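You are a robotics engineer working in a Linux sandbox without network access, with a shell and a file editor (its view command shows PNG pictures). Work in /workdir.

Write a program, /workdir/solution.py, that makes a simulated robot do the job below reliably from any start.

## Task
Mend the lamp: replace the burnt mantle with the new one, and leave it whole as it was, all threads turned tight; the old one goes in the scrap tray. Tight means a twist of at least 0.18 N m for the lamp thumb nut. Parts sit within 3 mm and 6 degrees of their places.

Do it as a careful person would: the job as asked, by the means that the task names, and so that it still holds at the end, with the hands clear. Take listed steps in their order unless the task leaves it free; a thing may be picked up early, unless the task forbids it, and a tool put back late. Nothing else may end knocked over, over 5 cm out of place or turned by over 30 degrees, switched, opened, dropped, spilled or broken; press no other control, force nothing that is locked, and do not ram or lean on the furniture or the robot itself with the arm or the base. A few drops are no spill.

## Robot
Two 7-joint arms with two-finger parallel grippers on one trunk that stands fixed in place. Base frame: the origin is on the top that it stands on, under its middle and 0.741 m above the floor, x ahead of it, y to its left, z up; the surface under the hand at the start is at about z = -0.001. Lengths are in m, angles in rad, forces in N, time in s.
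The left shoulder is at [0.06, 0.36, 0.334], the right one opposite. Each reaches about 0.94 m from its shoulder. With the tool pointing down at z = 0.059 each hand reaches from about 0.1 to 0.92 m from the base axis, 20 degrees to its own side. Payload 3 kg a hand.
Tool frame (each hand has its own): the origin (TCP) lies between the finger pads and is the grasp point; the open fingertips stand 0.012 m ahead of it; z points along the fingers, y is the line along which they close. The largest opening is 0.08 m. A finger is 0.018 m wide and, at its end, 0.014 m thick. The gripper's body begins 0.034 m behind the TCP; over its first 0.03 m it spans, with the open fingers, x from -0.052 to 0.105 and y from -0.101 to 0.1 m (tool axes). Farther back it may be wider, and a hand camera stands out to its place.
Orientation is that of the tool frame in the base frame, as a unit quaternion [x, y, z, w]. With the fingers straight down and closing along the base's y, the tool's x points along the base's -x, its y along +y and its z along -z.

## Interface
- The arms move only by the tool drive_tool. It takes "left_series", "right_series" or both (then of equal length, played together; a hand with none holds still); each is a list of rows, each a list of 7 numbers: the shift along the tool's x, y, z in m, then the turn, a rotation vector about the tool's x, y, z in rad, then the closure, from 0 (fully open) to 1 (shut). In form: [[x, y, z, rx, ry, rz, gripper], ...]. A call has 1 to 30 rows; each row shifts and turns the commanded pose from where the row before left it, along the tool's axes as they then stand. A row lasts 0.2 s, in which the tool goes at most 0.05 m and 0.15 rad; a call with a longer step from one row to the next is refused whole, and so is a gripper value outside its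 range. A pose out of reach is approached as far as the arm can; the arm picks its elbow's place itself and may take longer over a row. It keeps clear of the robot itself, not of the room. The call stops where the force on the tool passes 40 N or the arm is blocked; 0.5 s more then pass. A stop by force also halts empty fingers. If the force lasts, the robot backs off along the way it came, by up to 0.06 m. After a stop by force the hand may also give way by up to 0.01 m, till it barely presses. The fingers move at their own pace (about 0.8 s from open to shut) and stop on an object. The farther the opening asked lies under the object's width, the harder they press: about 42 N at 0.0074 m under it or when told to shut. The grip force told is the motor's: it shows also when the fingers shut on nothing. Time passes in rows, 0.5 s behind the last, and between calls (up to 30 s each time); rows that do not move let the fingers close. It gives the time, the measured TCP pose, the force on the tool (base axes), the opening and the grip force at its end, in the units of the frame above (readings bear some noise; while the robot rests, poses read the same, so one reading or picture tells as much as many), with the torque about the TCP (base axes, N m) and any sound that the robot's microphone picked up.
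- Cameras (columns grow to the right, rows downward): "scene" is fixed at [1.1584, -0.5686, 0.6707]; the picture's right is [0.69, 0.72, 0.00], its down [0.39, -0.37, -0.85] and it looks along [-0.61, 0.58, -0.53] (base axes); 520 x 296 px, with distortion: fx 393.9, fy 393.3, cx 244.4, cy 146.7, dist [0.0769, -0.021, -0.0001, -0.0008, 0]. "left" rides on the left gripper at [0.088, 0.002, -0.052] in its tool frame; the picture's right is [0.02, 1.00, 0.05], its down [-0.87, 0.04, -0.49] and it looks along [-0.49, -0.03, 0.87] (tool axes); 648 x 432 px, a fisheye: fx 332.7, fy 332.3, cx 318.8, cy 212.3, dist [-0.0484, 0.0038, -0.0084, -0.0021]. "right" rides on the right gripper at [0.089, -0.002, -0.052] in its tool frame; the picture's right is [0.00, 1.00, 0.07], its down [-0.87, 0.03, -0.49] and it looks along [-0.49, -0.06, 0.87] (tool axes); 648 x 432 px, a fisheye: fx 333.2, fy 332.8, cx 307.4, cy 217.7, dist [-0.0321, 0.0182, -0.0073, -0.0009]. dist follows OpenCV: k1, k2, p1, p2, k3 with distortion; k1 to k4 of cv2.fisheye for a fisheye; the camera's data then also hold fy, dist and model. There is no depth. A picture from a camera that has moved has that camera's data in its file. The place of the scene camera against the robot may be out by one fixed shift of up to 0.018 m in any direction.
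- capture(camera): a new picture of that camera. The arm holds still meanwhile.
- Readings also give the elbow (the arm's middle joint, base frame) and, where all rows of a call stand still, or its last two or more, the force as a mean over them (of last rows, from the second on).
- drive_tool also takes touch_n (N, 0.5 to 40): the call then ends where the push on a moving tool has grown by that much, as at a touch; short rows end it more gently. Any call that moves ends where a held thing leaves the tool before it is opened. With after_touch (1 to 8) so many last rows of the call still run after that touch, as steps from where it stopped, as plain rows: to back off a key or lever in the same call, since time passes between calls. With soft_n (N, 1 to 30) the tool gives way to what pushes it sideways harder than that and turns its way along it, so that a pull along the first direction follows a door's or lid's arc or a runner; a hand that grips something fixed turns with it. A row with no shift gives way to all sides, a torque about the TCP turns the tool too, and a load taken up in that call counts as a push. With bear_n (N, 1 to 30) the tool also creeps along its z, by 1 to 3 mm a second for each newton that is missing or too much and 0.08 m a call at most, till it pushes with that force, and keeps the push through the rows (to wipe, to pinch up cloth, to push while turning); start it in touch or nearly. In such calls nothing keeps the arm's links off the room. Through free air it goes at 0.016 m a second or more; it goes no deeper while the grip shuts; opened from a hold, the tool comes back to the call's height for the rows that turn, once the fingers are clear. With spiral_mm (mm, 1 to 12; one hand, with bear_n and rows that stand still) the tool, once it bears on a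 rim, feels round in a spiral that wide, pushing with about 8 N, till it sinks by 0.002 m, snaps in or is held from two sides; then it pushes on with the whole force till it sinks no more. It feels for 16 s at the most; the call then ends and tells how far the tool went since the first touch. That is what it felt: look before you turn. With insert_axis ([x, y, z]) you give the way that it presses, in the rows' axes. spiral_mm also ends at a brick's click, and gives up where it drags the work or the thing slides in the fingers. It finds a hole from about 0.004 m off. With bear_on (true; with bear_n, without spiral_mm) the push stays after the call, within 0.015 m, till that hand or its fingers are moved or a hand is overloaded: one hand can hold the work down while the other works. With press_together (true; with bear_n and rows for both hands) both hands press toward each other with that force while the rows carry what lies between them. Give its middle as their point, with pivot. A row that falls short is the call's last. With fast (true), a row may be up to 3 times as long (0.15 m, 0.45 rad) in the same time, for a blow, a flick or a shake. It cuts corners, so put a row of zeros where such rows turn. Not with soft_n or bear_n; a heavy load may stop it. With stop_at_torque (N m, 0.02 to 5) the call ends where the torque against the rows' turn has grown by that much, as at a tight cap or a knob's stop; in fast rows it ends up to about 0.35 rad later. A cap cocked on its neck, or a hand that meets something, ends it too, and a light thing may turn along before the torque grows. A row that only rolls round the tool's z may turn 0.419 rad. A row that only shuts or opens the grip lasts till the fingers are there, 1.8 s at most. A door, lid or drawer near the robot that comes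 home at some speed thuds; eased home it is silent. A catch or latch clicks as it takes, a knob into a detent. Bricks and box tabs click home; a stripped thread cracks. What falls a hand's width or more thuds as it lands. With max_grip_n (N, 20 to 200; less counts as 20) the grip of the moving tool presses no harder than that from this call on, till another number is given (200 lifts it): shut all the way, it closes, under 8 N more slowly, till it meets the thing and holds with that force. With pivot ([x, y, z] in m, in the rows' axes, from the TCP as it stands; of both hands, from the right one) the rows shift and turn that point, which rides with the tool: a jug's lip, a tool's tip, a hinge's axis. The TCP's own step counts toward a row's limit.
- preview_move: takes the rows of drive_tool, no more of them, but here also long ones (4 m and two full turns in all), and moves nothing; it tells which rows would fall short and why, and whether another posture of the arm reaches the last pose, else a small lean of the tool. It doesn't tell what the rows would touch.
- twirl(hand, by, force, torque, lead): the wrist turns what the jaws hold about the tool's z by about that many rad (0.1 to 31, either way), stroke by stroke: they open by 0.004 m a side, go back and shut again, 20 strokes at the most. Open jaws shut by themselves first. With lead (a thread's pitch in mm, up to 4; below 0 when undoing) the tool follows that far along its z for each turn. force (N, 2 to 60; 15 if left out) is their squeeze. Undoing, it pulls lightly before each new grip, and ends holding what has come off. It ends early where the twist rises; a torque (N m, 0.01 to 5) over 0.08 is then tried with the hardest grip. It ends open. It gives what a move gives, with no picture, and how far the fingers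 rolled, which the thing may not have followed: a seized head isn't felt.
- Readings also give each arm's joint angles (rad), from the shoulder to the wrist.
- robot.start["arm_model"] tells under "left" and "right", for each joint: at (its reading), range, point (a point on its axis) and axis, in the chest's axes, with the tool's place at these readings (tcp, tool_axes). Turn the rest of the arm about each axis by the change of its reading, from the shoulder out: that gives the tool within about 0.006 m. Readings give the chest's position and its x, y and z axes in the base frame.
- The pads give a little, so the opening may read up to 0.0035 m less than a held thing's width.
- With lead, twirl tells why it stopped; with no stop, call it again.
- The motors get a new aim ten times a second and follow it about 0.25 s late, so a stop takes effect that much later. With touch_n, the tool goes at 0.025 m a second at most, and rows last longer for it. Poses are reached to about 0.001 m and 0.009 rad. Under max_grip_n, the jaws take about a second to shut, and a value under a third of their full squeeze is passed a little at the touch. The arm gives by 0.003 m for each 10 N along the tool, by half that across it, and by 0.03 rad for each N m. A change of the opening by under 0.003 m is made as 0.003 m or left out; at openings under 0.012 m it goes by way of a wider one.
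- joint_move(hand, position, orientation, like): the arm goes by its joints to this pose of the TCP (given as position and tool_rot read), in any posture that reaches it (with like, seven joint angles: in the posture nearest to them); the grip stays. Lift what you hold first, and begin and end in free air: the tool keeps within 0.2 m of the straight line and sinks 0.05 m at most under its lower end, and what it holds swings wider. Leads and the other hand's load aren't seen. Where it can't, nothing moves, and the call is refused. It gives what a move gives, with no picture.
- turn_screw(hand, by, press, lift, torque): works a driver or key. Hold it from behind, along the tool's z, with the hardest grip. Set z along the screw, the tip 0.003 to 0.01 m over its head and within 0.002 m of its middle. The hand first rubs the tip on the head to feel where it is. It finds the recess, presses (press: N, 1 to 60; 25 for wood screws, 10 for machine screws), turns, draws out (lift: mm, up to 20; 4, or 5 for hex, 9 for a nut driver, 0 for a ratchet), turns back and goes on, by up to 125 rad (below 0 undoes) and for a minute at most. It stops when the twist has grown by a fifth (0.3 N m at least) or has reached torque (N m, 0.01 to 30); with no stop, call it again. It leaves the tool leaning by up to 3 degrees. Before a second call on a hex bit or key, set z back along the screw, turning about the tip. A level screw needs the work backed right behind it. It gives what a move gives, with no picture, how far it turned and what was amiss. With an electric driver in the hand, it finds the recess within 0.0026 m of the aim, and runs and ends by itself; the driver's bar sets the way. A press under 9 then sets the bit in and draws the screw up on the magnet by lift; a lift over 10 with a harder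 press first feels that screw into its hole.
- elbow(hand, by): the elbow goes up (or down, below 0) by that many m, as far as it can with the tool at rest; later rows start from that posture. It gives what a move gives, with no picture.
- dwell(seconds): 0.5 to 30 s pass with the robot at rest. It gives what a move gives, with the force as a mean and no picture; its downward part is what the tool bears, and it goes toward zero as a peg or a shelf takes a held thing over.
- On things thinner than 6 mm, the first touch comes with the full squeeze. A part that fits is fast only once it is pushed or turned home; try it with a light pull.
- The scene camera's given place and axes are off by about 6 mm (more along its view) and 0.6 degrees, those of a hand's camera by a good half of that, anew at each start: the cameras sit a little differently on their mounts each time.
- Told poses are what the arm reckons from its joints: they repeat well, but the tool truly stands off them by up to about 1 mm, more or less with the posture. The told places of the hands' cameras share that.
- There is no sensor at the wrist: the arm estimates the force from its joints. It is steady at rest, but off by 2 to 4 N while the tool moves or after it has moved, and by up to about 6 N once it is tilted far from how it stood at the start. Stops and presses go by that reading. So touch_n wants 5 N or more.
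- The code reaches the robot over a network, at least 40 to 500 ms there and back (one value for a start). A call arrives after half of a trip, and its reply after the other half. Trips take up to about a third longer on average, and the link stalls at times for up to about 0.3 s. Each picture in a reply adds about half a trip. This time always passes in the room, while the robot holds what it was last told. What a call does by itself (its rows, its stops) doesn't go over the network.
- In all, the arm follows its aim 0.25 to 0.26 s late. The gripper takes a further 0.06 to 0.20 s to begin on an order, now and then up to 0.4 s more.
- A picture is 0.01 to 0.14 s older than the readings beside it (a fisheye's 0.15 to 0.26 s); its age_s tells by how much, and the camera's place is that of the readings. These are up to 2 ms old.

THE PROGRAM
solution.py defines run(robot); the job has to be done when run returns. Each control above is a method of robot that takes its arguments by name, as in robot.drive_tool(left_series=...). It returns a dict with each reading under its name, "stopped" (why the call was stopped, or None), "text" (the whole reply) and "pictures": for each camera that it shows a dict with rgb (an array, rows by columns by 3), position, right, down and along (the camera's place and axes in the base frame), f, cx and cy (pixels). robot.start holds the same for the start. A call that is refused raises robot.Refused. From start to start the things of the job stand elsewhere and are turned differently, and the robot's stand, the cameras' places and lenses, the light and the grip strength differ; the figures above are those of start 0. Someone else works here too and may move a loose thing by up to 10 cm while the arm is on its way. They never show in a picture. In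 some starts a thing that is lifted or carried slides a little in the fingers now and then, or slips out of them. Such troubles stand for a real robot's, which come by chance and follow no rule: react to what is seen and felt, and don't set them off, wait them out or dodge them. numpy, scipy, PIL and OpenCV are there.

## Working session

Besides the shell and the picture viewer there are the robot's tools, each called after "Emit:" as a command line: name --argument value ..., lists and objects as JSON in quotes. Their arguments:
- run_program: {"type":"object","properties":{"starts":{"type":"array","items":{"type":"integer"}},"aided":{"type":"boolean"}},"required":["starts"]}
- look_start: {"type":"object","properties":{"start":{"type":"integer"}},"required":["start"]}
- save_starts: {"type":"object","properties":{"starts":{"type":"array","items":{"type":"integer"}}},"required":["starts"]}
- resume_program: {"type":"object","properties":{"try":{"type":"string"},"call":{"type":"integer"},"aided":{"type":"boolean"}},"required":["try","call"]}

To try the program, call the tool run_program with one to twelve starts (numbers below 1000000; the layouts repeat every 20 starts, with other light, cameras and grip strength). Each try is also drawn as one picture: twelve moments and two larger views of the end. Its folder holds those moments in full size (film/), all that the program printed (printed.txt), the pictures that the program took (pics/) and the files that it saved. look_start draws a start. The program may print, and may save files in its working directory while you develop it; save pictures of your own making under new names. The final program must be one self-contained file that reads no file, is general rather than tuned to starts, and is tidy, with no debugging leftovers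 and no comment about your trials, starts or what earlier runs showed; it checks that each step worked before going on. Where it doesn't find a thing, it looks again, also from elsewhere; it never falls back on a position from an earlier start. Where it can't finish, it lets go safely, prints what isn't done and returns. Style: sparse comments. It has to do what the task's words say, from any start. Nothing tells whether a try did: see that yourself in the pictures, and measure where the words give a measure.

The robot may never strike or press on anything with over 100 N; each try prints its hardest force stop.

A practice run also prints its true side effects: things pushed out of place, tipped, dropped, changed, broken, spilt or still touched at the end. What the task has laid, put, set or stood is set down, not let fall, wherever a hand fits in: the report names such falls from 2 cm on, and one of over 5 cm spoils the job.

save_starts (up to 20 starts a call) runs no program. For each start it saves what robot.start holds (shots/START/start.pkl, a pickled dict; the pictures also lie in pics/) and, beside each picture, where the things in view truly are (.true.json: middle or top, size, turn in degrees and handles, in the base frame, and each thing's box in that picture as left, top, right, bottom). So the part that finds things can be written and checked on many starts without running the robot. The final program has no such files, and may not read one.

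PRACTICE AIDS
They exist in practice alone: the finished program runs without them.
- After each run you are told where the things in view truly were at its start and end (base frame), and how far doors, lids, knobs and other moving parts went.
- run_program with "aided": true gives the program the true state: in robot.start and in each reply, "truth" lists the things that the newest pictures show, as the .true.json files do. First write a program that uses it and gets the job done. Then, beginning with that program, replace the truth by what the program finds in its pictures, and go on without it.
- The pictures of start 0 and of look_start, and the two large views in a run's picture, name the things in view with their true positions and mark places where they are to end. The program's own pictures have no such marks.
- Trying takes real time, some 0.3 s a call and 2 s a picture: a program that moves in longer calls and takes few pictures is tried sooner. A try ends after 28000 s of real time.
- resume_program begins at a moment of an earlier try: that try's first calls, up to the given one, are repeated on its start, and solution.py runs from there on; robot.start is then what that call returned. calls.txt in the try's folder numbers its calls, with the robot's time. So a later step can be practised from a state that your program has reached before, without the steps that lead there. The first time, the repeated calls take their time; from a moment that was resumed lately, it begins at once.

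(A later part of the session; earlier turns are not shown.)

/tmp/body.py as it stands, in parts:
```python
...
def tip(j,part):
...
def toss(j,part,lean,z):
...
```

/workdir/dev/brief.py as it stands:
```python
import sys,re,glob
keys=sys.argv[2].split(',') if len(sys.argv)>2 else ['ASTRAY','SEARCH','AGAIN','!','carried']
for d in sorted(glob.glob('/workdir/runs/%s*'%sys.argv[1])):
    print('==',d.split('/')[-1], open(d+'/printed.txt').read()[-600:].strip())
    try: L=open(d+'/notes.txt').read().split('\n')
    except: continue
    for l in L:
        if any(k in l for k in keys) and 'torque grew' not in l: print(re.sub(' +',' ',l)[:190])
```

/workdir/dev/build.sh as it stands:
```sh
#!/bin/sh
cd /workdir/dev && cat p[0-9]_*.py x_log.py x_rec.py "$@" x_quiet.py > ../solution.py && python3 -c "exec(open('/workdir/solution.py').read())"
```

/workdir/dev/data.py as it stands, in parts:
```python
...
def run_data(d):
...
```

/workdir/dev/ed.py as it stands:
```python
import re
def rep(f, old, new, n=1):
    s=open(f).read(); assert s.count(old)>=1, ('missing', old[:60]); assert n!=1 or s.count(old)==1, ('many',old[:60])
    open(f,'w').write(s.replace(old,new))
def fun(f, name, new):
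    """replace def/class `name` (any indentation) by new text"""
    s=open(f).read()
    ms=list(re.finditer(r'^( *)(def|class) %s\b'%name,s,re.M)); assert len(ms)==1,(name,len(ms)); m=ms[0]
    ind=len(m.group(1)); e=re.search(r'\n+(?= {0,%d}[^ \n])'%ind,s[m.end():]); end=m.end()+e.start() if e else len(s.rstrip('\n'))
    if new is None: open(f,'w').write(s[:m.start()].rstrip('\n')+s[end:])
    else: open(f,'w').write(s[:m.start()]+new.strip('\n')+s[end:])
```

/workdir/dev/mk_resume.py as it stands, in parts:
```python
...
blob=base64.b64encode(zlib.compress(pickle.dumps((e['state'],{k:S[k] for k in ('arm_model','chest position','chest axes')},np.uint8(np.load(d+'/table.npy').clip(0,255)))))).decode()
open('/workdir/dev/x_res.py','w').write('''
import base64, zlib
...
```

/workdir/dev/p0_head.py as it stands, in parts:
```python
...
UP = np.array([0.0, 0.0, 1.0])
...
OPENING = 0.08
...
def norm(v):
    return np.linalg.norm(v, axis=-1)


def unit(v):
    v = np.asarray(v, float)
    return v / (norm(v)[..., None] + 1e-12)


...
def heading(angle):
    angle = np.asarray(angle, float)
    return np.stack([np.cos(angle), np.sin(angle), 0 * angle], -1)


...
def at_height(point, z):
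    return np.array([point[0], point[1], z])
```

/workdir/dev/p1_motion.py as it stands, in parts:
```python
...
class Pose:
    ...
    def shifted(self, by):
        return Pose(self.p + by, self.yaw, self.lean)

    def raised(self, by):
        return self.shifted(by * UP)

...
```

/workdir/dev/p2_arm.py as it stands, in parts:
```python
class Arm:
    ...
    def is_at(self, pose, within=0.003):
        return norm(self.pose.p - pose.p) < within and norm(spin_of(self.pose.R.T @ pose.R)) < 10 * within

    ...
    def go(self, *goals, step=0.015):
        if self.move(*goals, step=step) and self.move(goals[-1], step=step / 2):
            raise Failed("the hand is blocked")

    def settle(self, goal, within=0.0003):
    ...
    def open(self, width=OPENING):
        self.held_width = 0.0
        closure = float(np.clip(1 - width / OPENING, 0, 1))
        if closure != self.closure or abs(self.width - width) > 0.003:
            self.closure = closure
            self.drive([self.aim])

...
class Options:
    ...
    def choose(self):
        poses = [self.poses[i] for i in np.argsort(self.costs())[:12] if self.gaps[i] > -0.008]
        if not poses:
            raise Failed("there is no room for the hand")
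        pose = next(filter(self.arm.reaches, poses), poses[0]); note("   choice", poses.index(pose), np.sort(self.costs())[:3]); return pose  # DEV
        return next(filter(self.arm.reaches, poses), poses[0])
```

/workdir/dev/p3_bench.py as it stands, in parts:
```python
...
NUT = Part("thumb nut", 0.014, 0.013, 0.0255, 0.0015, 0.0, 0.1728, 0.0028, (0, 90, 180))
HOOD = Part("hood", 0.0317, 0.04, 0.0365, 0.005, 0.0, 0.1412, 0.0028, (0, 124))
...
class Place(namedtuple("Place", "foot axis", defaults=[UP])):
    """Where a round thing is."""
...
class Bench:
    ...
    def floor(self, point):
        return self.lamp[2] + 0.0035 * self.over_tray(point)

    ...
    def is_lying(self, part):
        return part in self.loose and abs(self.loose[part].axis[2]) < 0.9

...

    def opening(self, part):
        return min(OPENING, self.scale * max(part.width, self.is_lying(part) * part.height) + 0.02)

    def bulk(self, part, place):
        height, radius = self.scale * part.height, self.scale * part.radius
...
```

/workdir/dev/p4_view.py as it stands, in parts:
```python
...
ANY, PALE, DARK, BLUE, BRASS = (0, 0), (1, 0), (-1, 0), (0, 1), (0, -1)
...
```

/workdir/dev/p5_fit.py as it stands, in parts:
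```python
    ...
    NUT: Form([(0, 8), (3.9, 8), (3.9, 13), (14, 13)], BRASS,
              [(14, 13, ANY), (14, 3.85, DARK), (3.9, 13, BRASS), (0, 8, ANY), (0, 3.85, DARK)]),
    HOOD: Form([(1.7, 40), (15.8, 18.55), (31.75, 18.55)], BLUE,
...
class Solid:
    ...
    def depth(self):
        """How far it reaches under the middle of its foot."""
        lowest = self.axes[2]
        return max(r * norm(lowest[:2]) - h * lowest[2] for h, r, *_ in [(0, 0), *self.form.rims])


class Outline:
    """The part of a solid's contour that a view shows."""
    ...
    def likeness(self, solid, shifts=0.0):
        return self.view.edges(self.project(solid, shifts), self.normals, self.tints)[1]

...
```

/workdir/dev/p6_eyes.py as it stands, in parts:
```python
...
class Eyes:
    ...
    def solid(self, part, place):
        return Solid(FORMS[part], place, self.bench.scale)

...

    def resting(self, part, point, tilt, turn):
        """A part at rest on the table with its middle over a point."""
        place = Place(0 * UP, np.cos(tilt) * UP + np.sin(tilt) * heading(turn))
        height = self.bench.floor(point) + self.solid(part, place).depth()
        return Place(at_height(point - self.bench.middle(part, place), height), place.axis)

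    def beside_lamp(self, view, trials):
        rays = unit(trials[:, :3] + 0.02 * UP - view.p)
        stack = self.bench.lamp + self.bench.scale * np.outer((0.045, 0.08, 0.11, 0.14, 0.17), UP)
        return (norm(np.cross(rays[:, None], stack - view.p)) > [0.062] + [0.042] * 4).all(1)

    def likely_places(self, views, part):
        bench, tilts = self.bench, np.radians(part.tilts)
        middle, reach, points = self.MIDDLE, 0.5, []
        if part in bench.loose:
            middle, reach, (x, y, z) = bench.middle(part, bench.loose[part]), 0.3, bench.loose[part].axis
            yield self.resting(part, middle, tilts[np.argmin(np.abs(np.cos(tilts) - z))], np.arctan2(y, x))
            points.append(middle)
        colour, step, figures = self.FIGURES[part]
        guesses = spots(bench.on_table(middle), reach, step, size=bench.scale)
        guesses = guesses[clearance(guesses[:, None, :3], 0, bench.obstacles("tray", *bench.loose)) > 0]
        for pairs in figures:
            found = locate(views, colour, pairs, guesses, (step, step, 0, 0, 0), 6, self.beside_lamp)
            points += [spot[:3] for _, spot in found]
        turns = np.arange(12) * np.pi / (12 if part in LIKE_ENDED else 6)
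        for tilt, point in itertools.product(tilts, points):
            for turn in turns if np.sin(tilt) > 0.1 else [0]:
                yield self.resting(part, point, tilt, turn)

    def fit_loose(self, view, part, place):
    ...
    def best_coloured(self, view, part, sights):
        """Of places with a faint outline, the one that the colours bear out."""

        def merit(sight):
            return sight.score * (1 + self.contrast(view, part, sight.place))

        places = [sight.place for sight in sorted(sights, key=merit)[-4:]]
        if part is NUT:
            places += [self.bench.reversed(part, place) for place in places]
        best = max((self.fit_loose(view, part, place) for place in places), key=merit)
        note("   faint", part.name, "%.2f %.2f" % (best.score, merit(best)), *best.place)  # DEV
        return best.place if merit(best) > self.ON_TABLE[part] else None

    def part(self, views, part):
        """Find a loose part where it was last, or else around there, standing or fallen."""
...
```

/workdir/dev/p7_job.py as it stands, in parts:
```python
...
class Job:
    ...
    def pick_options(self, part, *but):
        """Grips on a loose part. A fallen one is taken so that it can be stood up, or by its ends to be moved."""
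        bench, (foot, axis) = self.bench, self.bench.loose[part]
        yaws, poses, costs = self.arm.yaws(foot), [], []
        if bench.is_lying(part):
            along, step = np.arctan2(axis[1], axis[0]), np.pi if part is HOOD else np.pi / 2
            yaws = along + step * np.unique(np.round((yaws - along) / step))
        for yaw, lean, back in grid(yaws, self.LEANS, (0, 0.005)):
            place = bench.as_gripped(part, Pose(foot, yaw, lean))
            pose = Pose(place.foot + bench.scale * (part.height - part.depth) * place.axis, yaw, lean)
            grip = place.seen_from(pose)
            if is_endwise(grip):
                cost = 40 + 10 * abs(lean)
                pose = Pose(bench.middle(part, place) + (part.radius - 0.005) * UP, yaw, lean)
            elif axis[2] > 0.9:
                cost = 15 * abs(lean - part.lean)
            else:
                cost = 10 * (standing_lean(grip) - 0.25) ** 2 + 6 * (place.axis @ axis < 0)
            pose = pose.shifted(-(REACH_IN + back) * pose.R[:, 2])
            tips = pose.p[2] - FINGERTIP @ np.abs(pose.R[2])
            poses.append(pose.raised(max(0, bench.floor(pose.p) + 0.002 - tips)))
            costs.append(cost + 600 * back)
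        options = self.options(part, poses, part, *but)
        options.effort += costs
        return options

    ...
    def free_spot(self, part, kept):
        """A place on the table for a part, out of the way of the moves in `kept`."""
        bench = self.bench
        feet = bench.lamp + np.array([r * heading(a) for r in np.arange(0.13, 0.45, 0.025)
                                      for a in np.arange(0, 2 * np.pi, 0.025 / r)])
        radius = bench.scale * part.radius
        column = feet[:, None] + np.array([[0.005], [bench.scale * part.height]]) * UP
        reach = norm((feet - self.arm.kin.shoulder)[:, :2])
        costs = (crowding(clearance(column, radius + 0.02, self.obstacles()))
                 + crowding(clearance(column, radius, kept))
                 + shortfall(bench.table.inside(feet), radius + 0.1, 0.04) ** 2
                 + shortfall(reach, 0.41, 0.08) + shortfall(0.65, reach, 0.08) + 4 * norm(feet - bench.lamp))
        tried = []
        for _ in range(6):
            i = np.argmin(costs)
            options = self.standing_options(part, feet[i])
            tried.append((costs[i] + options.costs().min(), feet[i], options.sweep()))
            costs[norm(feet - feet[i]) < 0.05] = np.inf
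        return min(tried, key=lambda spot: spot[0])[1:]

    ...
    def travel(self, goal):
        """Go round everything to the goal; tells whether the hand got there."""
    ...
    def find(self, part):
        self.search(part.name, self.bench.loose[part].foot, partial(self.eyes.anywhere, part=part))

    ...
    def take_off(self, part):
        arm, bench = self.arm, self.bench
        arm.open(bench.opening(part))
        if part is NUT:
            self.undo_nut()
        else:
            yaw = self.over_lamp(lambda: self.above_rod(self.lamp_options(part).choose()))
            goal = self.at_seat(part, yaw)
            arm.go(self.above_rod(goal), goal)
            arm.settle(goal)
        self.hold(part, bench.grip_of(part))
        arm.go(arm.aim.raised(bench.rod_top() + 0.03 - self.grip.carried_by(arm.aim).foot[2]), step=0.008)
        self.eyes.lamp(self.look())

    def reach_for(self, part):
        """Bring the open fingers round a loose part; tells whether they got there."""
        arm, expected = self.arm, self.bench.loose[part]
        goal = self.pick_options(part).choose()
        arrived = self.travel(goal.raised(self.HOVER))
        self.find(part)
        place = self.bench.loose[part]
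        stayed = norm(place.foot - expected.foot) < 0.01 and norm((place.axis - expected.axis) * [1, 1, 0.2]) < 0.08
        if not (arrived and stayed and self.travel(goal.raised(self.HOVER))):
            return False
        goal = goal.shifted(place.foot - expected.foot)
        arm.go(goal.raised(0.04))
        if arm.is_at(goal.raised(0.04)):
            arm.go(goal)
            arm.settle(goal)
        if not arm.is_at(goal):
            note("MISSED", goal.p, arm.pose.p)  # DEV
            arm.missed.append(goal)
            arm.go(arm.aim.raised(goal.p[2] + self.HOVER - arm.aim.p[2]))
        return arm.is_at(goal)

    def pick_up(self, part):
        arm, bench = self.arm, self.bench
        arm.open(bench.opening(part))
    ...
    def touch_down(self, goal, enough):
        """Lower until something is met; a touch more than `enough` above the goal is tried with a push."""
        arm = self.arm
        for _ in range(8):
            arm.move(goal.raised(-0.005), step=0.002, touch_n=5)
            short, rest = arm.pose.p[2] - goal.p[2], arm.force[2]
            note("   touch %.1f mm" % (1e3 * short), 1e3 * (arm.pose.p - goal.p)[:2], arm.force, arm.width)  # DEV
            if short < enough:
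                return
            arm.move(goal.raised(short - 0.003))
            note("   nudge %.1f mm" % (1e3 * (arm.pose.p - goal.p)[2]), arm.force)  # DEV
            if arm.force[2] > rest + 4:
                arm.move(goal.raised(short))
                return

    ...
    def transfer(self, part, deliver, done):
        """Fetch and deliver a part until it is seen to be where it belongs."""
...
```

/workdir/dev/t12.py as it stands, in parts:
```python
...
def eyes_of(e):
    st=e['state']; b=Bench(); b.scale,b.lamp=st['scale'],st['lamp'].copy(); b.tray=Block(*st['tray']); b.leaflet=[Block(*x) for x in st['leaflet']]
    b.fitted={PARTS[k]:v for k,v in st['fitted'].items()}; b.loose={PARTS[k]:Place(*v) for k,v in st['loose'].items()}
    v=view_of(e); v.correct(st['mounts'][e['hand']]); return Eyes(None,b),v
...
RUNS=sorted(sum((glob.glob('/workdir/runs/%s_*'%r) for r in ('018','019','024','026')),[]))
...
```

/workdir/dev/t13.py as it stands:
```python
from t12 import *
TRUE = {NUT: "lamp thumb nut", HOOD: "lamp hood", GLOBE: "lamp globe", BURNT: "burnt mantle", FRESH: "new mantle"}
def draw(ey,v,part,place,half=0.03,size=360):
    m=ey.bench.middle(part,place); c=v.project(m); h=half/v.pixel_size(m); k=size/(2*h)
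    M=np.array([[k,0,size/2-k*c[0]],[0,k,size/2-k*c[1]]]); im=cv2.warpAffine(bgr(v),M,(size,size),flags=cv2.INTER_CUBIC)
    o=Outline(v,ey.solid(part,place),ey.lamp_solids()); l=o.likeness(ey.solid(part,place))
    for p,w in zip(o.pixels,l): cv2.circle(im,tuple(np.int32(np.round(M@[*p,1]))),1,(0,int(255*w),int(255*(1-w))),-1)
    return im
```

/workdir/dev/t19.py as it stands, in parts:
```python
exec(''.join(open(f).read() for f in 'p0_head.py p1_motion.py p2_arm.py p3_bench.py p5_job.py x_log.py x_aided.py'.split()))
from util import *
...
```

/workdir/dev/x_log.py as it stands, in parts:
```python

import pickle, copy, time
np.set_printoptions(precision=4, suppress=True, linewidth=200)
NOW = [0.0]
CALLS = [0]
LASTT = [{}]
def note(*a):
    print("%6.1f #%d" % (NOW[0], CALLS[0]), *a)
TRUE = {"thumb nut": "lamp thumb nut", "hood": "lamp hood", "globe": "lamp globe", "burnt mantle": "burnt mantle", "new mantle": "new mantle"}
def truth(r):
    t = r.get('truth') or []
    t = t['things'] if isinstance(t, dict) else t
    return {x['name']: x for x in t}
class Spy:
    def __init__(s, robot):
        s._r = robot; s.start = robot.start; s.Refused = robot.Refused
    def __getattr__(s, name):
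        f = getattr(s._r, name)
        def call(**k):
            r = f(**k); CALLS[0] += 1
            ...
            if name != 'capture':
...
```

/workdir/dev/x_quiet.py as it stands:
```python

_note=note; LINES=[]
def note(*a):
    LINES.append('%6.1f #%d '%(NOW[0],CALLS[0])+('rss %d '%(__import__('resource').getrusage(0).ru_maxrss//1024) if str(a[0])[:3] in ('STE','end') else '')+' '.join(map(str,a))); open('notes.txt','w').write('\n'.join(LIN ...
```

View /tmp/a.png

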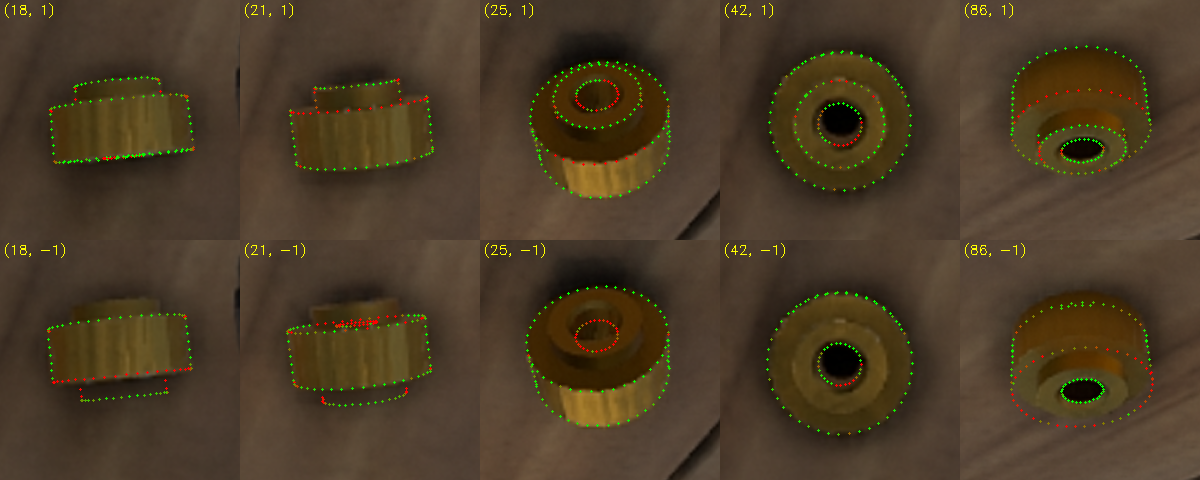

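```bash
cd /workdir/dev && cat > /tmp/e.py <<'E'
import sys; sys.path.insert(0,'/workdir/dev')
from ed import *
rep('p5_fit.py','(0, 8, ANY), (0, 3.85, DARK)]','(0, 8, ANY), (0, 4.8, ANY)]')
E
python3 /tmp/e.py; cat > /tmp/c6.py <<'E'
from t13 import *
C=[('032_start301',n,m,ax) for n,m,ax in ((18,[0.553,0.137,0.014],[0.967,0.254,0]),(21,[0.553,0.137,0.014],[0.967,0.254,0]),(25,[0.553,0.137,0.014],[0.967,0.254,0]),(42,[0.56,0.1304,0.0075],[0,0,-1]),(86,[0.56,0.1304,0.0075],[0,0,-1]))]+[('029_start301',n,[0.5843,0.113,0.0137],[0.92,0.39,0]) for n in (85,87,89,91,93,95)]
for d in RUNS[::3]:
    S,L=run_data(d)
    for e in [e for e in L if 'find' in e['tag'] and TRUE[NUT] in e['T'] and e['T'][TRUE[NUT]]['centre'][2]<0.03 and norm(e['p']-e['T'][TRUE[NUT]]['centre'])<0.1][:1]: C.append((d,e['n'],e['T'][TRUE[NUT]]['centre'],[0,0,1]))
for d,n,m,ax in C:
  E={e['n']:e for e in run_data(d)[1]}; r=[]
  for sg in (1,-1):
    ey,v=eyes_of(E[n]); a=sg*unit(ax); ey.bench.loose.pop(NUT,None)
    p=Place(np.array(m)-a*0.007*ey.bench.scale,a)
    s=ey.fit_loose(v,NUT,p); so=ey.solid(NUT,s.place); o=Outline(v,so); l=o.likeness(so); k=len(l)
    r+=[s.score,(s.score-0.15)*k,(l-0.25).sum()]
  print(d[-3:],n,np.array(r[:3]),np.array(r[3:]))
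E
./py /tmp/c6.py
```

```text
301 18 [ 0.55 52.94 57.52] [ 0.38 19.54 22.57]
301 21 [ 0.32 14.8  22.12] [ 0.34 24.97 29.33]
301 25 [ 0.48 49.84 79.76] [ 0.49 36.72 45.21]
301 42 [ 0.59 58.25 75.56] [ 0.44 25.04 46.53]
301 86 [ 0.49 50.63 62.05] [ 0.38 25.71 38.34]
301 85 [ 0.39 21.46 28.37] [ 0.37 28.46 39.76]
301 87 [ 0.36 29.76 37.33] [ 0.29 17.93 37.07]
301 89 [0.19 3.96 8.  ] [ 0.25 13.67 27.16]
301 91 [ 0.37 29.86 41.39] [ 0.25  9.13 12.51]
301 93 [ 0.38 30.18 46.44] [ 0.23 11.68 27.44]
301 95 [ 0.43 37.79 53.85] [ 0.27 16.83 38.95]
200 138 [ 0.77 68.1  74.23] [ 0.35 30.97 40.6 ]
203 124 [ 0.78 68.37 76.74] [ 0.37 34.17 48.68]
206 92 [ 0.79 70.14 74.79] [ 0.21  9.87 23.79]
209 102 [ 0.77 68.   75.35] [ 0.38 35.65 44.43]
217 134 [ 0.76 66.17 70.26] [ 0.35 30.83 44.13]
207 144 [ 0.8  70.29 75.28] [ 0.38 34.97 38.5 ]
214 108 [ 0.81 72.24 77.44] [ 0.42 40.96 52.85]
218 151 [ 0.78 69.11 75.47] [ 0.38 34.91 46.34]
231 110 [ 0.81 71.02 76.58] [ 0.39 37.36 49.98]
212 106 [ 0.78 68.39 74.28] [ 0.36 32.48 47.9 ]
237 145 [ 0.77 66.5  71.82] [ 0.17  3.14 28.75]
```

```bash
cd /workdir/dev && cat > /tmp/e.py <<'E'
import sys; sys.path.insert(0,'/workdir/dev')
from ed import *
fun('p3_bench.py','opening','''
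    def opening(self, part):
        return OPENING if self.is_lying(part) else min(OPENING, self.scale * part.width + 0.02)
''')
fun('p6_eyes.py','resting','''
    def resting(self, part, point, tilt, turn):
        """A part at rest on the table with its middle over a point."""
        place = Place(0 * UP, np.cos(tilt) * UP + np.sin(tilt) * heading(turn))
        height = self.bench.floor(point) + self.solid(part, place).depth()
        return Place(at_height(point - self.bench.middle(part, place), height), place.axis)

    def settled(self, part, place):
        """The way of resting that is nearest to a place."""
        (x, y, z), tilts = place.axis, np.radians(part.tilts)
        tilt = tilts[np.argmin(np.abs(np.cos(tilts) - z))]
        return self.resting(part, self.bench.middle(part, place), tilt, np.arctan2(y, x))
''')
rep('p6_eyes.py','''        bench, tilts = self.bench, np.radians(part.tilts)
''','''        bench = self.bench
''')
rep('p6_eyes.py','''            middle, reach, (x, y, z) = bench.middle(part, bench.loose[part]), 0.3, bench.loose[part].axis
            yield self.resting(part, middle, tilts[np.argmin(np.abs(np.cos(tilts) - z))], np.arctan2(y, x))
''','''            yield self.settled(part, bench.loose[part])
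            middle, reach = bench.middle(part, bench.loose[part]), 0.3
''')
rep('p6_eyes.py','itertools.product(tilts, points)','itertools.product(np.radians(part.tilts), points)')
rep('p6_eyes.py','best = max((self.fit_loose(view, part, place) for place in places), key=merit)','best = max((self.fit_loose(view, part, self.settled(part, place)) for place in places), key=merit)')
rep('p7_job.py','''                cost = 15 * abs(lean - part.lean)
''','''                cost = 15 * abs(lean - part.lean)
            elif part is HOOD:
                cost = 100 * (grip.axis[2] > -0.1)
''')
fun('p7_job.py','reach_for','''
    def reach_for(self, part):
        """Bring the open fingers round a loose part; tells whether they got there."""
        arm, bench = self.arm, self.bench
        arm.open(bench.opening(part))
        goal, expected = self.pick_options(part).choose(), bench.loose[part]
        hover = goal.raised(self.HOVER + 0.03 * bench.is_lying(part))
        arrived = self.travel(hover)
        self.find(part)
        moved, turned = np.subtract(bench.loose[part], expected)
        if not (arrived and norm(moved) < 0.01 and norm(turned * [1, 1, 0.2]) < 0.08 and self.travel(hover)):
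            return False
        goal, hover = goal.shifted(moved), hover.shifted(moved - 0.01 * UP)
        arm.go(hover)
        if arm.is_at(hover):
            arm.go(goal)
            arm.settle(goal)
        if not arm.is_at(goal):
            note("MISSED", goal.p, arm.pose.p)  # DEV
            arm.missed.append(goal)
            arm.go(arm.aim.raised(hover.p[2] - arm.aim.p[2]))
        return arm.is_at(goal)
''')
rep('p7_job.py','''        arm.open(bench.opening(part))
        if not any(self.reach_for(part) for _ in range(8)):''','''        if not any(self.reach_for(part) for _ in range(10)):''')
rep('p7_job.py','''        for _ in range(8):
            with suppress(Lost):''','''        for _ in range(12):
            with suppress(Lost):''')
E
python3 /tmp/e.py; (echo "PLAN=((NUT,0,1.05,0.027),(HOOD,0,1.55,0.062),(NUT,1,1.05,0.027))"; cat body_flip.py; cat <<'E'
_pre=pre
def pre(j,robot):
    _pre(j,robot); b=j.bench
    note('STEP invert'); toss(j,NUT,1.05,0.027); tip(j,NUT); note('STEP right inverted', b.loose[NUT])
    j.transfer(NUT,j.set_aside,lambda p:b.loose[p].axis[2]>0.9)
E
) > /tmp/body.py; ./py mk_resume.py 028_start301 170 /tmp/body.py
```

```text
state of 170 find
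```

Emit:
resume_program --try "028_start301" --call 169 --aided true

```text
start 301: the program crashed; ended at 617 s after 176 calls; force stops 0; side effects: none; picture: runs/033_start301/film.png
truly, at the start (base frame, m): paraffin lamp middle [0.462, -0.045, 0.1], turned 136.0 degrees; new mantle middle [0.596, -0.027, 0.022], turned 108.0 degrees; lamp globe middle [0.468, -0.051, 0.122], turned 136.0 degrees; lamp hood middle [0.468, -0.051, 0.171], turned 136.0 degrees; lamp thumb nut middle [0.468, -0.051, 0.197], turned -2.0 degrees; burnt mantle middle [0.468, -0.051, 0.123], turned 136.0 degrees; scrap top [0.205, -0.068, 0.004], turned 160.0 degrees; leaflet middle [0.429, -0.332, 0.127], turned 170.0 degrees
truly, at the end (base frame, m): paraffin lamp middle [0.462, -0.045, 0.1], turned 136.0 degrees; new mantle middle [0.596, -0.027, 0.022], turned 108.0 degrees; lamp globe middle [0.429, 0.175, 0.037], turned -79.0 degrees; lamp hood middle [0.687, 0.145, 0.017], turned -178.0 degrees; lamp thumb nut middle [0.487, 0.065, 0.007], turned -101.0 degrees; burnt mantle middle [0.206, -0.072, 0.026], turned 159.0 degrees; scrap top [0.205, -0.068, 0.004], turned 160.0 degrees; scrap tray middle [0.205, -0.068, 0.013], turned 160.0 degrees; leaflet middle [0.429, -0.332, 0.127], turned 170.0 degrees
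Traceback (most recent call last):
  File "solution.py", line 1817, in run
    _run(Spy(robot))
    ~~~~^^^^^^^^^^^^
  File "solution.py", line 1779, in run
    steps = job.steps()
  File "solution.py", line 1918, in steps
    k = pre(j, j._robot)
  File "solution.py", line 1902, in pre
    note('STEP invert'); toss(j,NUT,1.05,0.027); tip(j,NUT); note('STEP right inverted', b.loose[NUT])
                                                 ~~~^^^^^^^
  File "solution.py", line 1855, in tip
    j.set_aside(); pl=j.grip.carried_by(j.arm.pose)
    ~~~~~~~~~~~^^
  File "solution.py", line 1544, in set_aside
    if self.travel(goal.raised(self.HOVER)):
       ~~~~~~~~~~~^^^^^^^^^^^^^^^^^^^^^^^^^
  File "solution.py", line 1357, in travel
    if arm.swing(pose, posture) or np.abs(arm.joints - posture).max() > 0.3:
       ~~~~~~~~~^^^^^^^^^^^^^^^
  File "solution.py", line 342, in swing
    return self.call(self.robot.joint_move, hand=self.hand, position=pose.p.tolist(), like=posture.tolist(),
           ~~~~~~~~~^^^^^^^^^^^^^^^^^^^^^^^^^^^^^^^^^^^^^^^^^^^^^^^^^^^^^^^^^^^^^^^^^^^^^^^^^^^^^^^^^^^^^^^^
  File "solution.py", line 258, in call
    self.shut()
    ~~~~~~~~~^^
  File "solution.py", line 311, in shut
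    self.drive([self.aim], max_grip_n=squeeze)
    ~~~~~~~~~~^^^^^^^^^^^^^^^^^^^^^^^^^^^^^^^^
  File "solution.py", line 272, in drive
    stopped = self.call(self.robot.drive_tool, poses[i:i + 30][-1], **series, **options)
  File "solution.py", line 260, in call
    raise Lost
<run_path>.Lost
```

```bash
cd /workdir/dev && python3 brief.py 033 'STEP,TRUTH,RELEASE,FAILED,faint,MISSED,hold ,!' | cut -c1-110
```

```text
== 033_start301 ^^^^^^^^^^^^^^^^^^^^^^^^^^^^
                     orientation=Rotation.from_matrix(pose.R).as_quat().tolist())
                     ^^^^^^^^^^^^^^^^^^^^^^^^^^^^^^^^^^^^^^^^^^^^^^^^^^^^^^^^^^^^
  File "solution.py", line 258, in call
    self.shut()
    ~~~~~~~~~^^
  File "solution.py", line 311, in shut
    self.drive([self.aim], max_grip_n=squeeze)
    ~~~~~~~~~~^^^^^^^^^^^^^^^^^^^^^^^^^^^^^^^^
  File "solution.py", line 272, in drive
    stopped = self.call(self.robot.drive_tool, poses[i:i + 30][-1], **series, **options)
  File "solution.py", line 260, in call
    raise Lost
<run_path>.Lost
 0.0 #0 rss 97 STEP tip thumb nut 0
 297.1 #8 hold thumb nut 0.0276 [-0.9 -0.9 2.6]
 308.7 #14 RELEASE tilt 83 [0.0005 1.0539 0.0003] [0.5613 0.1314 0.0259]
 308.7 #14 TRUTH thumb nut ([0.554, 0.129, 0.023], 83)
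 311.3 #16 TRUTH thumb nut ([0.552, 0.144, 0.014], 90)
 311.3 #17 faint thumb nut 0.58 1.10 [0.5442 0.1423 0.0145] [0.9676 0.2523 0. ]
 311.3 #17 rss 136 STEP right thumb nut
 331.3 #27 hold thumb nut 0.0276 [-1. 0.4 1. ]
 347.1 #35 RELEASE tilt 17 [0.0029 0.8717 0.0014] [0.5596 0.1308 0.0158]
 347.1 #35 TRUTH thumb nut ([0.56, 0.131, 0.009], 14)
 349.6 #37 TRUTH thumb nut ([0.563, 0.132, 0.007], 0)
 349.6 #38 rss 136 STEP tip hood 0
 361.8 #47 hold hood 0.0398 [-0.4 -0.9 0.9]
 385.7 #55 RELEASE tilt 112 [0.0027 1.5521 0.0027] [0.6942 0.1541 0.0617]
 385.7 #55 TRUTH hood ([0.69, 0.141, 0.066], 112)
 388.1 #57 TRUTH hood ([0.701, 0.145, 0.026], 126)
 388.1 #58 faint hood 0.25 0.36 [0.7063 0.1353 0.0368] [-0.4044 0.7237 -0.5592]
 396.1 #60 faint hood 0.43 0.81 [0.7064 0.132 0.0373] [-0.3142 0.7672 -0.5592]
 396.1 #60 rss 137 STEP right hood
 403.3 #63 faint hood 0.33 0.63 [0.7073 0.1314 0.0392] [-0.338 0.757 -0.5592]
 410.7 #65 faint hood 0.40 0.77 [0.706 0.1319 0.0373] [-0.3033 0.7716 -0.5592]
 423.8 #71 hold hood 0.0391 [-1. -0.6 2.3]
 440.9 #78 RELEASE tilt 39 [ 0.0009 -0.789 -0.0004] [0.6848 0.1438 0.0525]
 440.9 #78 TRUTH hood ([0.685, 0.144, 0.04], 39)
 443.3 #80 TRUTH hood ([0.687, 0.145, 0.017], 0)
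 443.3 #81 rss 188 STEP tip thumb nut 1
 458.2 #92 hold thumb nut 0.0271 [-1.7 -1.4 1.1]
 470.4 #98 RELEASE tilt 83 [-0.0006 1.0501 -0.0003] [0.535 0.0903 0.0266]
 470.4 #98 TRUTH thumb nut ([0.529, 0.084, 0.024], 83)
 473.0 #100 TRUTH thumb nut ([0.542, 0.073, 0.014], 90)
 473.0 #101 faint thumb nut 0.56 1.09 [0.5364 0.0683 0.0146] [0.71 0.7042 0. ]
 473.0 #101 rss 188 STEP right thumb nut
 481.6 #104 faint thumb nut 0.49 0.90 [0.5504 0.0818 0.0139] [-0.7085 -0.7057 0. ]
 481.6 #106 faint thumb nut 0.50 0.91 [0.5503 0.0817 0.0141] [-0.7086 -0.7056 0. ]
 499.1 #109 hold thumb nut 0.0152 [-0.9 -0.9 2.3]
 515.2 #117 RELEASE tilt 90 [ 0.0015 -0.0013 -0. ] [0.5424 0.0956 0.0295]
 515.2 #117 TRUTH thumb nut ([0.543, 0.09, 0.014], 89)
 518.0 #119 TRUTH thumb nut ([0.545, 0.074, 0.014], 90)
 518.0 #120 faint thumb nut 0.43 0.83 [0.5522 0.0746 0.0141] [-0.9957 -0.0928 0. ]
 536.5 #130 hold thumb nut 0.0271 [-1.9 -0.8 -0.4]
 550.1 #138 RELEASE tilt 64 [-0.0006 0.8572 -0.0003] [0.5598 0.192 0.018 ]
 550.1 #138 TRUTH thumb nut ([0.562, 0.19, 0.014], 63)
 552.7 #140 TRUTH thumb nut ([0.575, 0.179, 0.007], 0)
 552.7 #141 rss 188 STEP invert
 566.4 #150 hold thumb nut 0.0278 [-0.9 -0.1 1.5]
 578.8 #156 RELEASE tilt 83 [0.0039 1.0473 0.0022] [0.5348 0.0886 0.0268]
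 578.8 #156 TRUTH thumb nut ([0.529, 0.083, 0.024], 83)
 581.1 #158 TRUTH thumb nut ([0.549, 0.065, 0.014], 90)
 581.1 #159 faint thumb nut 0.57 1.09 [0.5441 0.0599 0.0144] [0.7045 0.7097 0. ]
 581.1 #160 faint thumb nut 0.57 1.10 [0.5442 0.0598 0.0146] [0.7024 0.7117 0. ]
 595.2 #164 faint thumb nut 0.48 0.92 [0.5443 0.0596 0.0135] [0.694 0.7199 0. ]
 608.7 #170 hold thumb nut 0.0276 [-1. 0.8 1.5]
 616.0 #174 ! joint_move heard: thud | stopped (left hand): the held thing left the tool; the commanded pose i
```

```bash
cd /workdir/dev && ./build.sh
```

```text
(no output)
```

Emit:
run_program --starts '[402,403,404,405,406,407,408,409,410,411,412,419]'

```text
start 402: the program ran to its end; ended at 752 s after 399 calls; force stops 1, the hardest at 128 N; side effects: none; picture: runs/034_start402/film.png
truly, at the start (base frame, m): paraffin lamp middle [0.468, 0.099, 0.096], turned -178.0 degrees; new mantle middle [0.73, -0.014, 0.02], turned 75.0 degrees; lamp globe middle [0.477, 0.099, 0.118], turned -178.0 degrees; lamp hood middle [0.477, 0.099, 0.166], turned -178.0 degrees; lamp thumb nut middle [0.477, 0.099, 0.191], turned -178.0 degrees; burnt mantle middle [0.477, 0.099, 0.119], turned -178.0 degrees; scrap top [0.287, -0.048, 0.001], turned 177.0 degrees; leaflet middle [0.57, -0.214, 0.133], turned -180.0 degrees
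truly, at the end (base frame, m): paraffin lamp middle [0.471, 0.101, 0.096], turned 172.0 degrees; lamp globe middle [0.48, 0.099, 0.118], turned 141.0 degrees; lamp hood middle [0.481, 0.1, 0.166], turned 178.0 degrees; lamp thumb nut middle [0.48, 0.1, 0.191], turned -85.0 degrees; burnt mantle middle [0.276, -0.033, 0.023], turned -137.0 degrees; scrap top [0.287, -0.048, 0.001], turned 177.0 degrees; leaflet middle [0.57, -0.214, 0.133], turned -180.0 degrees; scrap tray middle [0.287, -0.048, 0.011], turned 177.0 degrees

start 403: the program ran to its end; ended at 739 s after 452 calls; force stops 0; side effects: none; picture: runs/034_start403/film.png
truly, at the start (base frame, m): paraffin lamp middle [0.392, -0.011, 0.095], turned 176.0 degrees; new mantle middle [0.613, 0.069, 0.014], turned -168.0 degrees; lamp globe middle [0.401, -0.011, 0.119], turned 176.0 degrees; lamp hood middle [0.401, -0.011, 0.17], turned 176.0 degrees; lamp thumb nut middle [0.401, -0.011, 0.198], turned 0.0 degrees; burnt mantle middle [0.401, -0.011, 0.12], turned 176.0 degrees; scrap top [0.144, -0.029, -0.006], turned 129.0 degrees; leaflet middle [0.431, -0.354, 0.126], turned 138.0 degrees
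truly, at the end (base frame, m): paraffin lamp middle [0.394, -0.01, 0.095], turned 174.0 degrees; new mantle middle [0.403, -0.01, 0.12], turned 153.0 degrees; lamp globe middle [0.404, -0.011, 0.119], turned -142.0 degrees; lamp hood middle [0.404, -0.011, 0.17], turned -151.0 degrees; lamp thumb nut middle [0.403, -0.011, 0.196], turned 49.0 degrees; burnt mantle middle [0.15, -0.023, 0.018], turned 165.0 degrees; scrap top [0.144, -0.029, -0.006], turned 129.0 degrees

start 404: the program ran to its end; ended at 658 s after 409 calls; force stops 0; side effects: none; picture: runs/034_start404/film.png
truly, at the start (base frame, m): paraffin lamp middle [0.509, -0.01, 0.085], turned 50.0 degrees; new mantle middle [0.336, -0.075, 0.014], turned 2.0 degrees; lamp globe middle [0.504, -0.016, 0.106], turned 50.0 degrees; lamp hood middle [0.504, -0.016, 0.151], turned 50.0 degrees; lamp thumb nut middle [0.504, -0.016, 0.174], turned 50.0 degrees; burnt mantle middle [0.504, -0.016, 0.107], turned 50.0 degrees; scrap top [0.714, 0.15, -0.003], turned 10.0 degrees; leaflet middle [0.384, 0.313, 0.135], turned 27.0 degrees
truly, at the end (base frame, m): paraffin lamp middle [0.509, -0.008, 0.085], turned 55.0 degrees; new mantle middle [0.504, -0.016, 0.107], turned 16.0 degrees; lamp globe middle [0.504, -0.015, 0.106], turned -136.0 degrees; lamp hood middle [0.504, -0.015, 0.151], turned 21.0 degrees; lamp thumb nut middle [0.504, -0.015, 0.174], turned 132.0 degrees; burnt mantle middle [0.696, 0.156, 0.017], turned -86.0 degrees; scrap top [0.714, 0.15, -0.003], turned 10.0 degrees; leaflet middle [0.384, 0.313, 0.135], turned 27.0 degrees; scrap tray middle [0.714, 0.15, 0.006], turned 10.0 degrees

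start 405: the program ran to its end; ended at 604 s after 411 calls; force stops 0; side effects: none; picture: runs/034_start405/film.png
truly, at the start (base frame, m): paraffin lamp middle [0.567, -0.095, 0.102], turned -9.0 degrees; new mantle middle [0.48, -0.238, 0.021], turned -19.0 degrees; lamp globe middle [0.557, -0.094, 0.126], turned -9.0 degrees; lamp hood middle [0.557, -0.094, 0.177], turned -9.0 degrees; lamp thumb nut middle [0.557, -0.094, 0.204], turned -171.0 degrees; burnt mantle middle [0.557, -0.094, 0.127], turned -9.0 degrees; scrap top [0.756, 0.087, 0.001], turned 5.0 degrees; leaflet middle [0.386, 0.168, 0.123], turned 26.0 degrees
truly, at the end (base frame, m): paraffin lamp middle [0.577, -0.095, 0.102], turned -23.0 degrees; new mantle middle [0.568, -0.09, 0.127], turned -3.0 degrees; lamp globe middle [0.569, -0.092, 0.126], turned 156.0 degrees; lamp hood middle [0.568, -0.092, 0.177], turned -32.0 degrees; lamp thumb nut middle [0.568, -0.091, 0.203], turned -133.0 degrees; burnt mantle middle [0.741, 0.094, 0.024], turned -153.0 degrees; scrap top [0.757, 0.086, 0.001], turned 5.0 degrees; leaflet middle [0.386, 0.168, 0.123], turned 26.0 degrees

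start 406: the program ran to its end; ended at 643 s after 354 calls; force stops 0; side effects: none; picture: runs/034_start406/film.png
truly, at the start (base frame, m): paraffin lamp middle [0.374, 0.032, 0.091], turned 114.0 degrees; new mantle middle [0.654, -0.037, 0.015], turned -120.0 degrees; lamp globe middle [0.378, 0.024, 0.114], turned 114.0 degrees; lamp hood middle [0.378, 0.024, 0.162], turned 114.0 degrees; lamp thumb nut middle [0.378, 0.024, 0.188], turned -51.0 degrees; burnt mantle middle [0.378, 0.024, 0.115], turned 114.0 degrees; scrap top [0.146, -0.045, -0.003], turned 172.0 degrees; leaflet middle [0.444, -0.293, 0.135], turned 178.0 degrees
truly, at the end (base frame, m): paraffin lamp middle [0.377, 0.032, 0.091], turned 110.0 degrees; new mantle middle [0.38, 0.024, 0.115], turned 171.0 degrees; lamp globe middle [0.38, 0.023, 0.114], turned -173.0 degrees; lamp hood middle [0.381, 0.023, 0.161], turned 76.0 degrees; lamp thumb nut middle [0.38, 0.023, 0.186], turned 108.0 degrees; burnt mantle middle [0.152, -0.053, 0.019], turned 3.0 degrees; scrap top [0.146, -0.045, -0.003], turned 172.0 degrees; leaflet middle [0.444, -0.293, 0.135], turned 178.0 degrees; scrap tray middle [0.146, -0.045, 0.006], turned 172.0 degrees

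start 407: the program ran to its end; ended at 684 s after 470 calls; force stops 0; side effects: none; picture: runs/034_start407/film.png
truly, at the start (base frame, m): paraffin lamp middle [0.499, -0.076, 0.101], turned -159.0 degrees; new mantle middle [0.627, 0.108, 0.021], turned 90.0 degrees; lamp globe middle [0.508, -0.073, 0.124], turned -159.0 degrees; lamp hood middle [0.508, -0.073, 0.174], turned -159.0 degrees; lamp thumb nut middle [0.508, -0.073, 0.2], turned -159.0 degrees; burnt mantle middle [0.508, -0.073, 0.125], turned -159.0 degrees; scrap top [0.325, -0.034, 0.001], turned -179.0 degrees; leaflet middle [0.637, -0.29, 0.134], turned 174.0 degrees
truly, at the end (base frame, m): paraffin lamp middle [0.512, -0.076, 0.101], turned -166.0 degrees; new mantle middle [0.521, -0.074, 0.125], turned 65.0 degrees; lamp globe middle [0.521, -0.074, 0.124], turned -68.0 degrees; lamp hood middle [0.521, -0.074, 0.174], turned 138.0 degrees; lamp thumb nut middle [0.521, -0.073, 0.2], turned 91.0 degrees; burnt mantle middle [0.315, -0.02, 0.024], turned -105.0 degrees; scrap top [0.325, -0.034, 0.001], turned -179.0 degrees; leaflet middle [0.637, -0.29, 0.134], turned 174.0 degrees; scrap tray middle [0.325, -0.034, 0.011], turned -179.0 degrees

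start 408: the program ran to its end; ended at 554 s after 355 calls; force stops 0; side effects: none; picture: runs/034_start408/film.png
truly, at the start (base frame, m): paraffin lamp middle [0.43, -0.091, 0.094], turned 152.0 degrees; new mantle middle [0.55, -0.083, 0.016], turned -137.0 degrees; lamp globe middle [0.438, -0.095, 0.117], turned 152.0 degrees; lamp hood middle [0.438, -0.095, 0.165], turned 152.0 degrees; lamp thumb nut middle [0.438, -0.095, 0.191], turned -10.0 degrees; burnt mantle middle [0.438, -0.095, 0.118], turned 152.0 degrees; scrap top [0.212, -0.024, -0.003], turned 147.0 degrees; leaflet middle [0.455, -0.325, 0.135], turned 174.0 degrees
truly, at the end (base frame, m): paraffin lamp middle [0.43, -0.09, 0.094], turned 152.0 degrees; new mantle middle [0.439, -0.095, 0.118], turned -106.0 degrees; lamp globe middle [0.438, -0.095, 0.117], turned 75.0 degrees; lamp hood middle [0.438, -0.095, 0.165], turned 79.0 degrees; lamp thumb nut middle [0.438, -0.095, 0.19], turned 51.0 degrees; burnt mantle middle [0.218, -0.021, 0.02], turned 89.0 degrees; scrap top [0.212, -0.024, -0.003], turned 147.0 degrees; leaflet middle [0.455, -0.325, 0.135], turned 174.0 degrees; scrap tray middle [0.212, -0.024, 0.007], turned 147.0 degrees

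start 409: the program ran to its end; ended at 550 s after 339 calls; force stops 0; side effects: none; picture: runs/034_start409/film.png
truly, at the start (base frame, m): paraffin lamp middle [0.588, -0.048, 0.1], turned -141.0 degrees; new mantle middle [0.679, 0.136, 0.019], turned -26.0 degrees; lamp globe middle [0.596, -0.042, 0.123], turned -141.0 degrees; lamp hood middle [0.596, -0.042, 0.173], turned -141.0 degrees; lamp thumb nut middle [0.596, -0.042, 0.201], turned 22.0 degrees; burnt mantle middle [0.596, -0.042, 0.124], turned -141.0 degrees; scrap top [0.301, -0.038, 0.0], turned 169.0 degrees; leaflet middle [0.572, -0.306, 0.129], turned 170.0 degrees
truly, at the end (base frame, m): paraffin lamp middle [0.593, -0.046, 0.1], turned -153.0 degrees; lamp globe middle [0.602, -0.041, 0.123], turned -135.0 degrees; lamp hood middle [0.602, -0.041, 0.173], turned 171.0 degrees; lamp thumb nut middle [0.602, -0.041, 0.199], turned 94.0 degrees; burnt mantle middle [0.288, -0.025, 0.023], turned -145.0 degrees; scrap top [0.301, -0.038, 0.0], turned 169.0 degrees; leaflet middle [0.572, -0.306, 0.129], turned 170.0 degrees

start 410: the program ran to its end; ended at 583 s after 377 calls; force stops 0; side effects: none; picture: runs/034_start410/film.png
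truly, at the start (base frame, m): paraffin lamp middle [0.284, 0.257, 0.086], turned -144.0 degrees; new mantle middle [0.302, 0.143, 0.014], turned -25.0 degrees; lamp globe middle [0.291, 0.262, 0.107], turned -144.0 degrees; lamp hood middle [0.291, 0.262, 0.153], turned -144.0 degrees; lamp thumb nut middle [0.291, 0.262, 0.177], turned -2.0 degrees; burnt mantle middle [0.291, 0.262, 0.108], turned -144.0 degrees; scrap top [0.386, -0.049, -0.003], turned -94.0 degrees; leaflet middle [0.566, 0.192, 0.13], turned -66.0 degrees
truly, at the end (base frame, m): paraffin lamp middle [0.281, 0.262, 0.086], turned -144.0 degrees; new mantle middle [0.288, 0.267, 0.108], turned 34.0 degrees; lamp globe middle [0.288, 0.267, 0.107], turned -143.0 degrees; lamp hood middle [0.288, 0.268, 0.153], turned -161.0 degrees; lamp thumb nut middle [0.288, 0.267, 0.176], turned 171.0 degrees; burnt mantle middle [0.393, -0.048, 0.017], turned -110.0 degrees; scrap top [0.386, -0.049, -0.003], turned -94.0 degrees; leaflet middle [0.566, 0.192, 0.13], turned -66.0 degrees

start 411: the program ran to its end; ended at 540 s after 352 calls; force stops 0; side effects: none; picture: runs/034_start411/film.png
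truly, at the start (base frame, m): paraffin lamp middle [0.501, -0.102, 0.103], turned 44.0 degrees; new mantle middle [0.479, 0.016, 0.021], turned -82.0 degrees; lamp globe middle [0.494, -0.109, 0.127], turned 44.0 degrees; lamp hood middle [0.494, -0.109, 0.178], turned 44.0 degrees; lamp thumb nut middle [0.494, -0.109, 0.204], turned 44.0 degrees; burnt mantle middle [0.494, -0.109, 0.128], turned 44.0 degrees; scrap top [0.765, 0.157, 0.001], turned 28.0 degrees; leaflet middle [0.39, 0.222, 0.137], turned 17.0 degrees
truly, at the end (base frame, m): paraffin lamp middle [0.501, -0.102, 0.103], turned 44.0 degrees; new mantle middle [0.494, -0.109, 0.128], turned -100.0 degrees; lamp globe middle [0.493, -0.109, 0.127], turned -120.0 degrees; lamp hood middle [0.494, -0.11, 0.178], turned 27.0 degrees; lamp thumb nut middle [0.494, -0.109, 0.204], turned 36.0 degrees; burnt mantle middle [0.764, 0.153, 0.025], turned 88.0 degrees; scrap top [0.765, 0.157, 0.001], turned 28.0 degrees

start 412: the program ran to its end; ended at 565 s after 353 calls; force stops 0; side effects: none; picture: runs/034_start412/film.png
truly, at the start (base frame, m): paraffin lamp middle [0.471, -0.046, 0.099], turned -139.0 degrees; new mantle middle [0.688, -0.056, 0.019], turned 32.0 degrees; lamp globe middle [0.478, -0.04, 0.123], turned -139.0 degrees; lamp hood middle [0.478, -0.04, 0.173], turned -139.0 degrees; lamp thumb nut middle [0.478, -0.04, 0.199], turned 178.0 degrees; burnt mantle middle [0.478, -0.04, 0.124], turned -139.0 degrees; scrap top [0.214, -0.083, 0.0], turned 169.0 degrees; leaflet middle [0.532, -0.359, 0.139], turned 153.0 degrees
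truly, at the end (base frame, m): paraffin lamp middle [0.474, -0.046, 0.099], turned -141.0 degrees; new mantle middle [0.481, -0.04, 0.124], turned -23.0 degrees; lamp globe middle [0.481, -0.04, 0.123], turned -107.0 degrees; lamp hood middle [0.481, -0.04, 0.173], turned -107.0 degrees; lamp thumb nut middle [0.481, -0.04, 0.198], turned -152.0 degrees; burnt mantle middle [0.207, -0.067, 0.023], turned -143.0 degrees; scrap top [0.214, -0.084, 0.0], turned 169.0 degrees; leaflet middle [0.532, -0.359, 0.139], turned 153.0 degrees

start 419: the program ran to its end; ended at 740 s after 475 calls; force stops 0; side effects: none; picture: runs/034_start419/film.png
truly, at the start (base frame, m): paraffin lamp middle [0.188, 0.129, 0.085], turned -62.0 degrees; new mantle middle [0.067, 0.24, 0.013], turned 2.0 degrees; lamp globe middle [0.184, 0.137, 0.106], turned -62.0 degrees; lamp hood middle [0.184, 0.137, 0.151], turned -62.0 degrees; lamp thumb nut middle [0.184, 0.137, 0.175], turned -73.0 degrees; burnt mantle middle [0.184, 0.137, 0.107], turned -62.0 degrees; scrap top [0.349, -0.1, -0.004], turned -92.0 degrees
truly, at the end (base frame, m): paraffin lamp middle [0.191, 0.129, 0.085], turned -63.0 degrees; new mantle middle [0.187, 0.137, 0.107], turned 19.0 degrees; lamp globe middle [0.186, 0.137, 0.106], turned -80.0 degrees; lamp hood middle [0.187, 0.137, 0.151], turned 31.0 degrees; lamp thumb nut middle [0.187, 0.137, 0.174], turned -165.0 degrees; burnt mantle middle [0.349, -0.098, 0.017], turned -87.0 degrees; scrap top [0.349, -0.1, -0.004], turned -92.0 degrees
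```

```bash
cd /workdir/dev && python3 brief.py 034 'ASTRAY,SEARCH,AGAIN,!,MISSED,REFUSED' | cut -c1-220; grep -n "!" ../runs/034_start402/notes.txt | cut -c1-250 | head
```

```text
== 034_start402 
 689.0 #358 ! drive_tool stopped in row 10 (left hand): the force on the tool passed its limit at 128 N (the readings are from after the stop); the commanded pose is now the measured one
== 034_start403 
== 034_start404 
 355.8 #214 SEARCH globe
== 034_start405 
== 034_start406 
== 034_start407 
== 034_start408 
== 034_start409 
== 034_start410 
== 034_start411 
== 034_start412 
== 034_start419 
 395.4 #241 AGAIN new mantle
201: 689.0 #358       ! drive_tool stopped in row 10 (left hand): the force on the tool passed its limit at 128 N (the readings are from after the stop); the commanded pose is now the measured one
207: 708.8 #371       ! drive_tool stopped in row 10 (left hand): the torque grew by the amount asked; the commanded pose is now the measured one
213: 726.6 #383       ! drive_tool stopped in row 5 (left hand): the torque grew by the amount asked; the commanded pose is now the measured one
```

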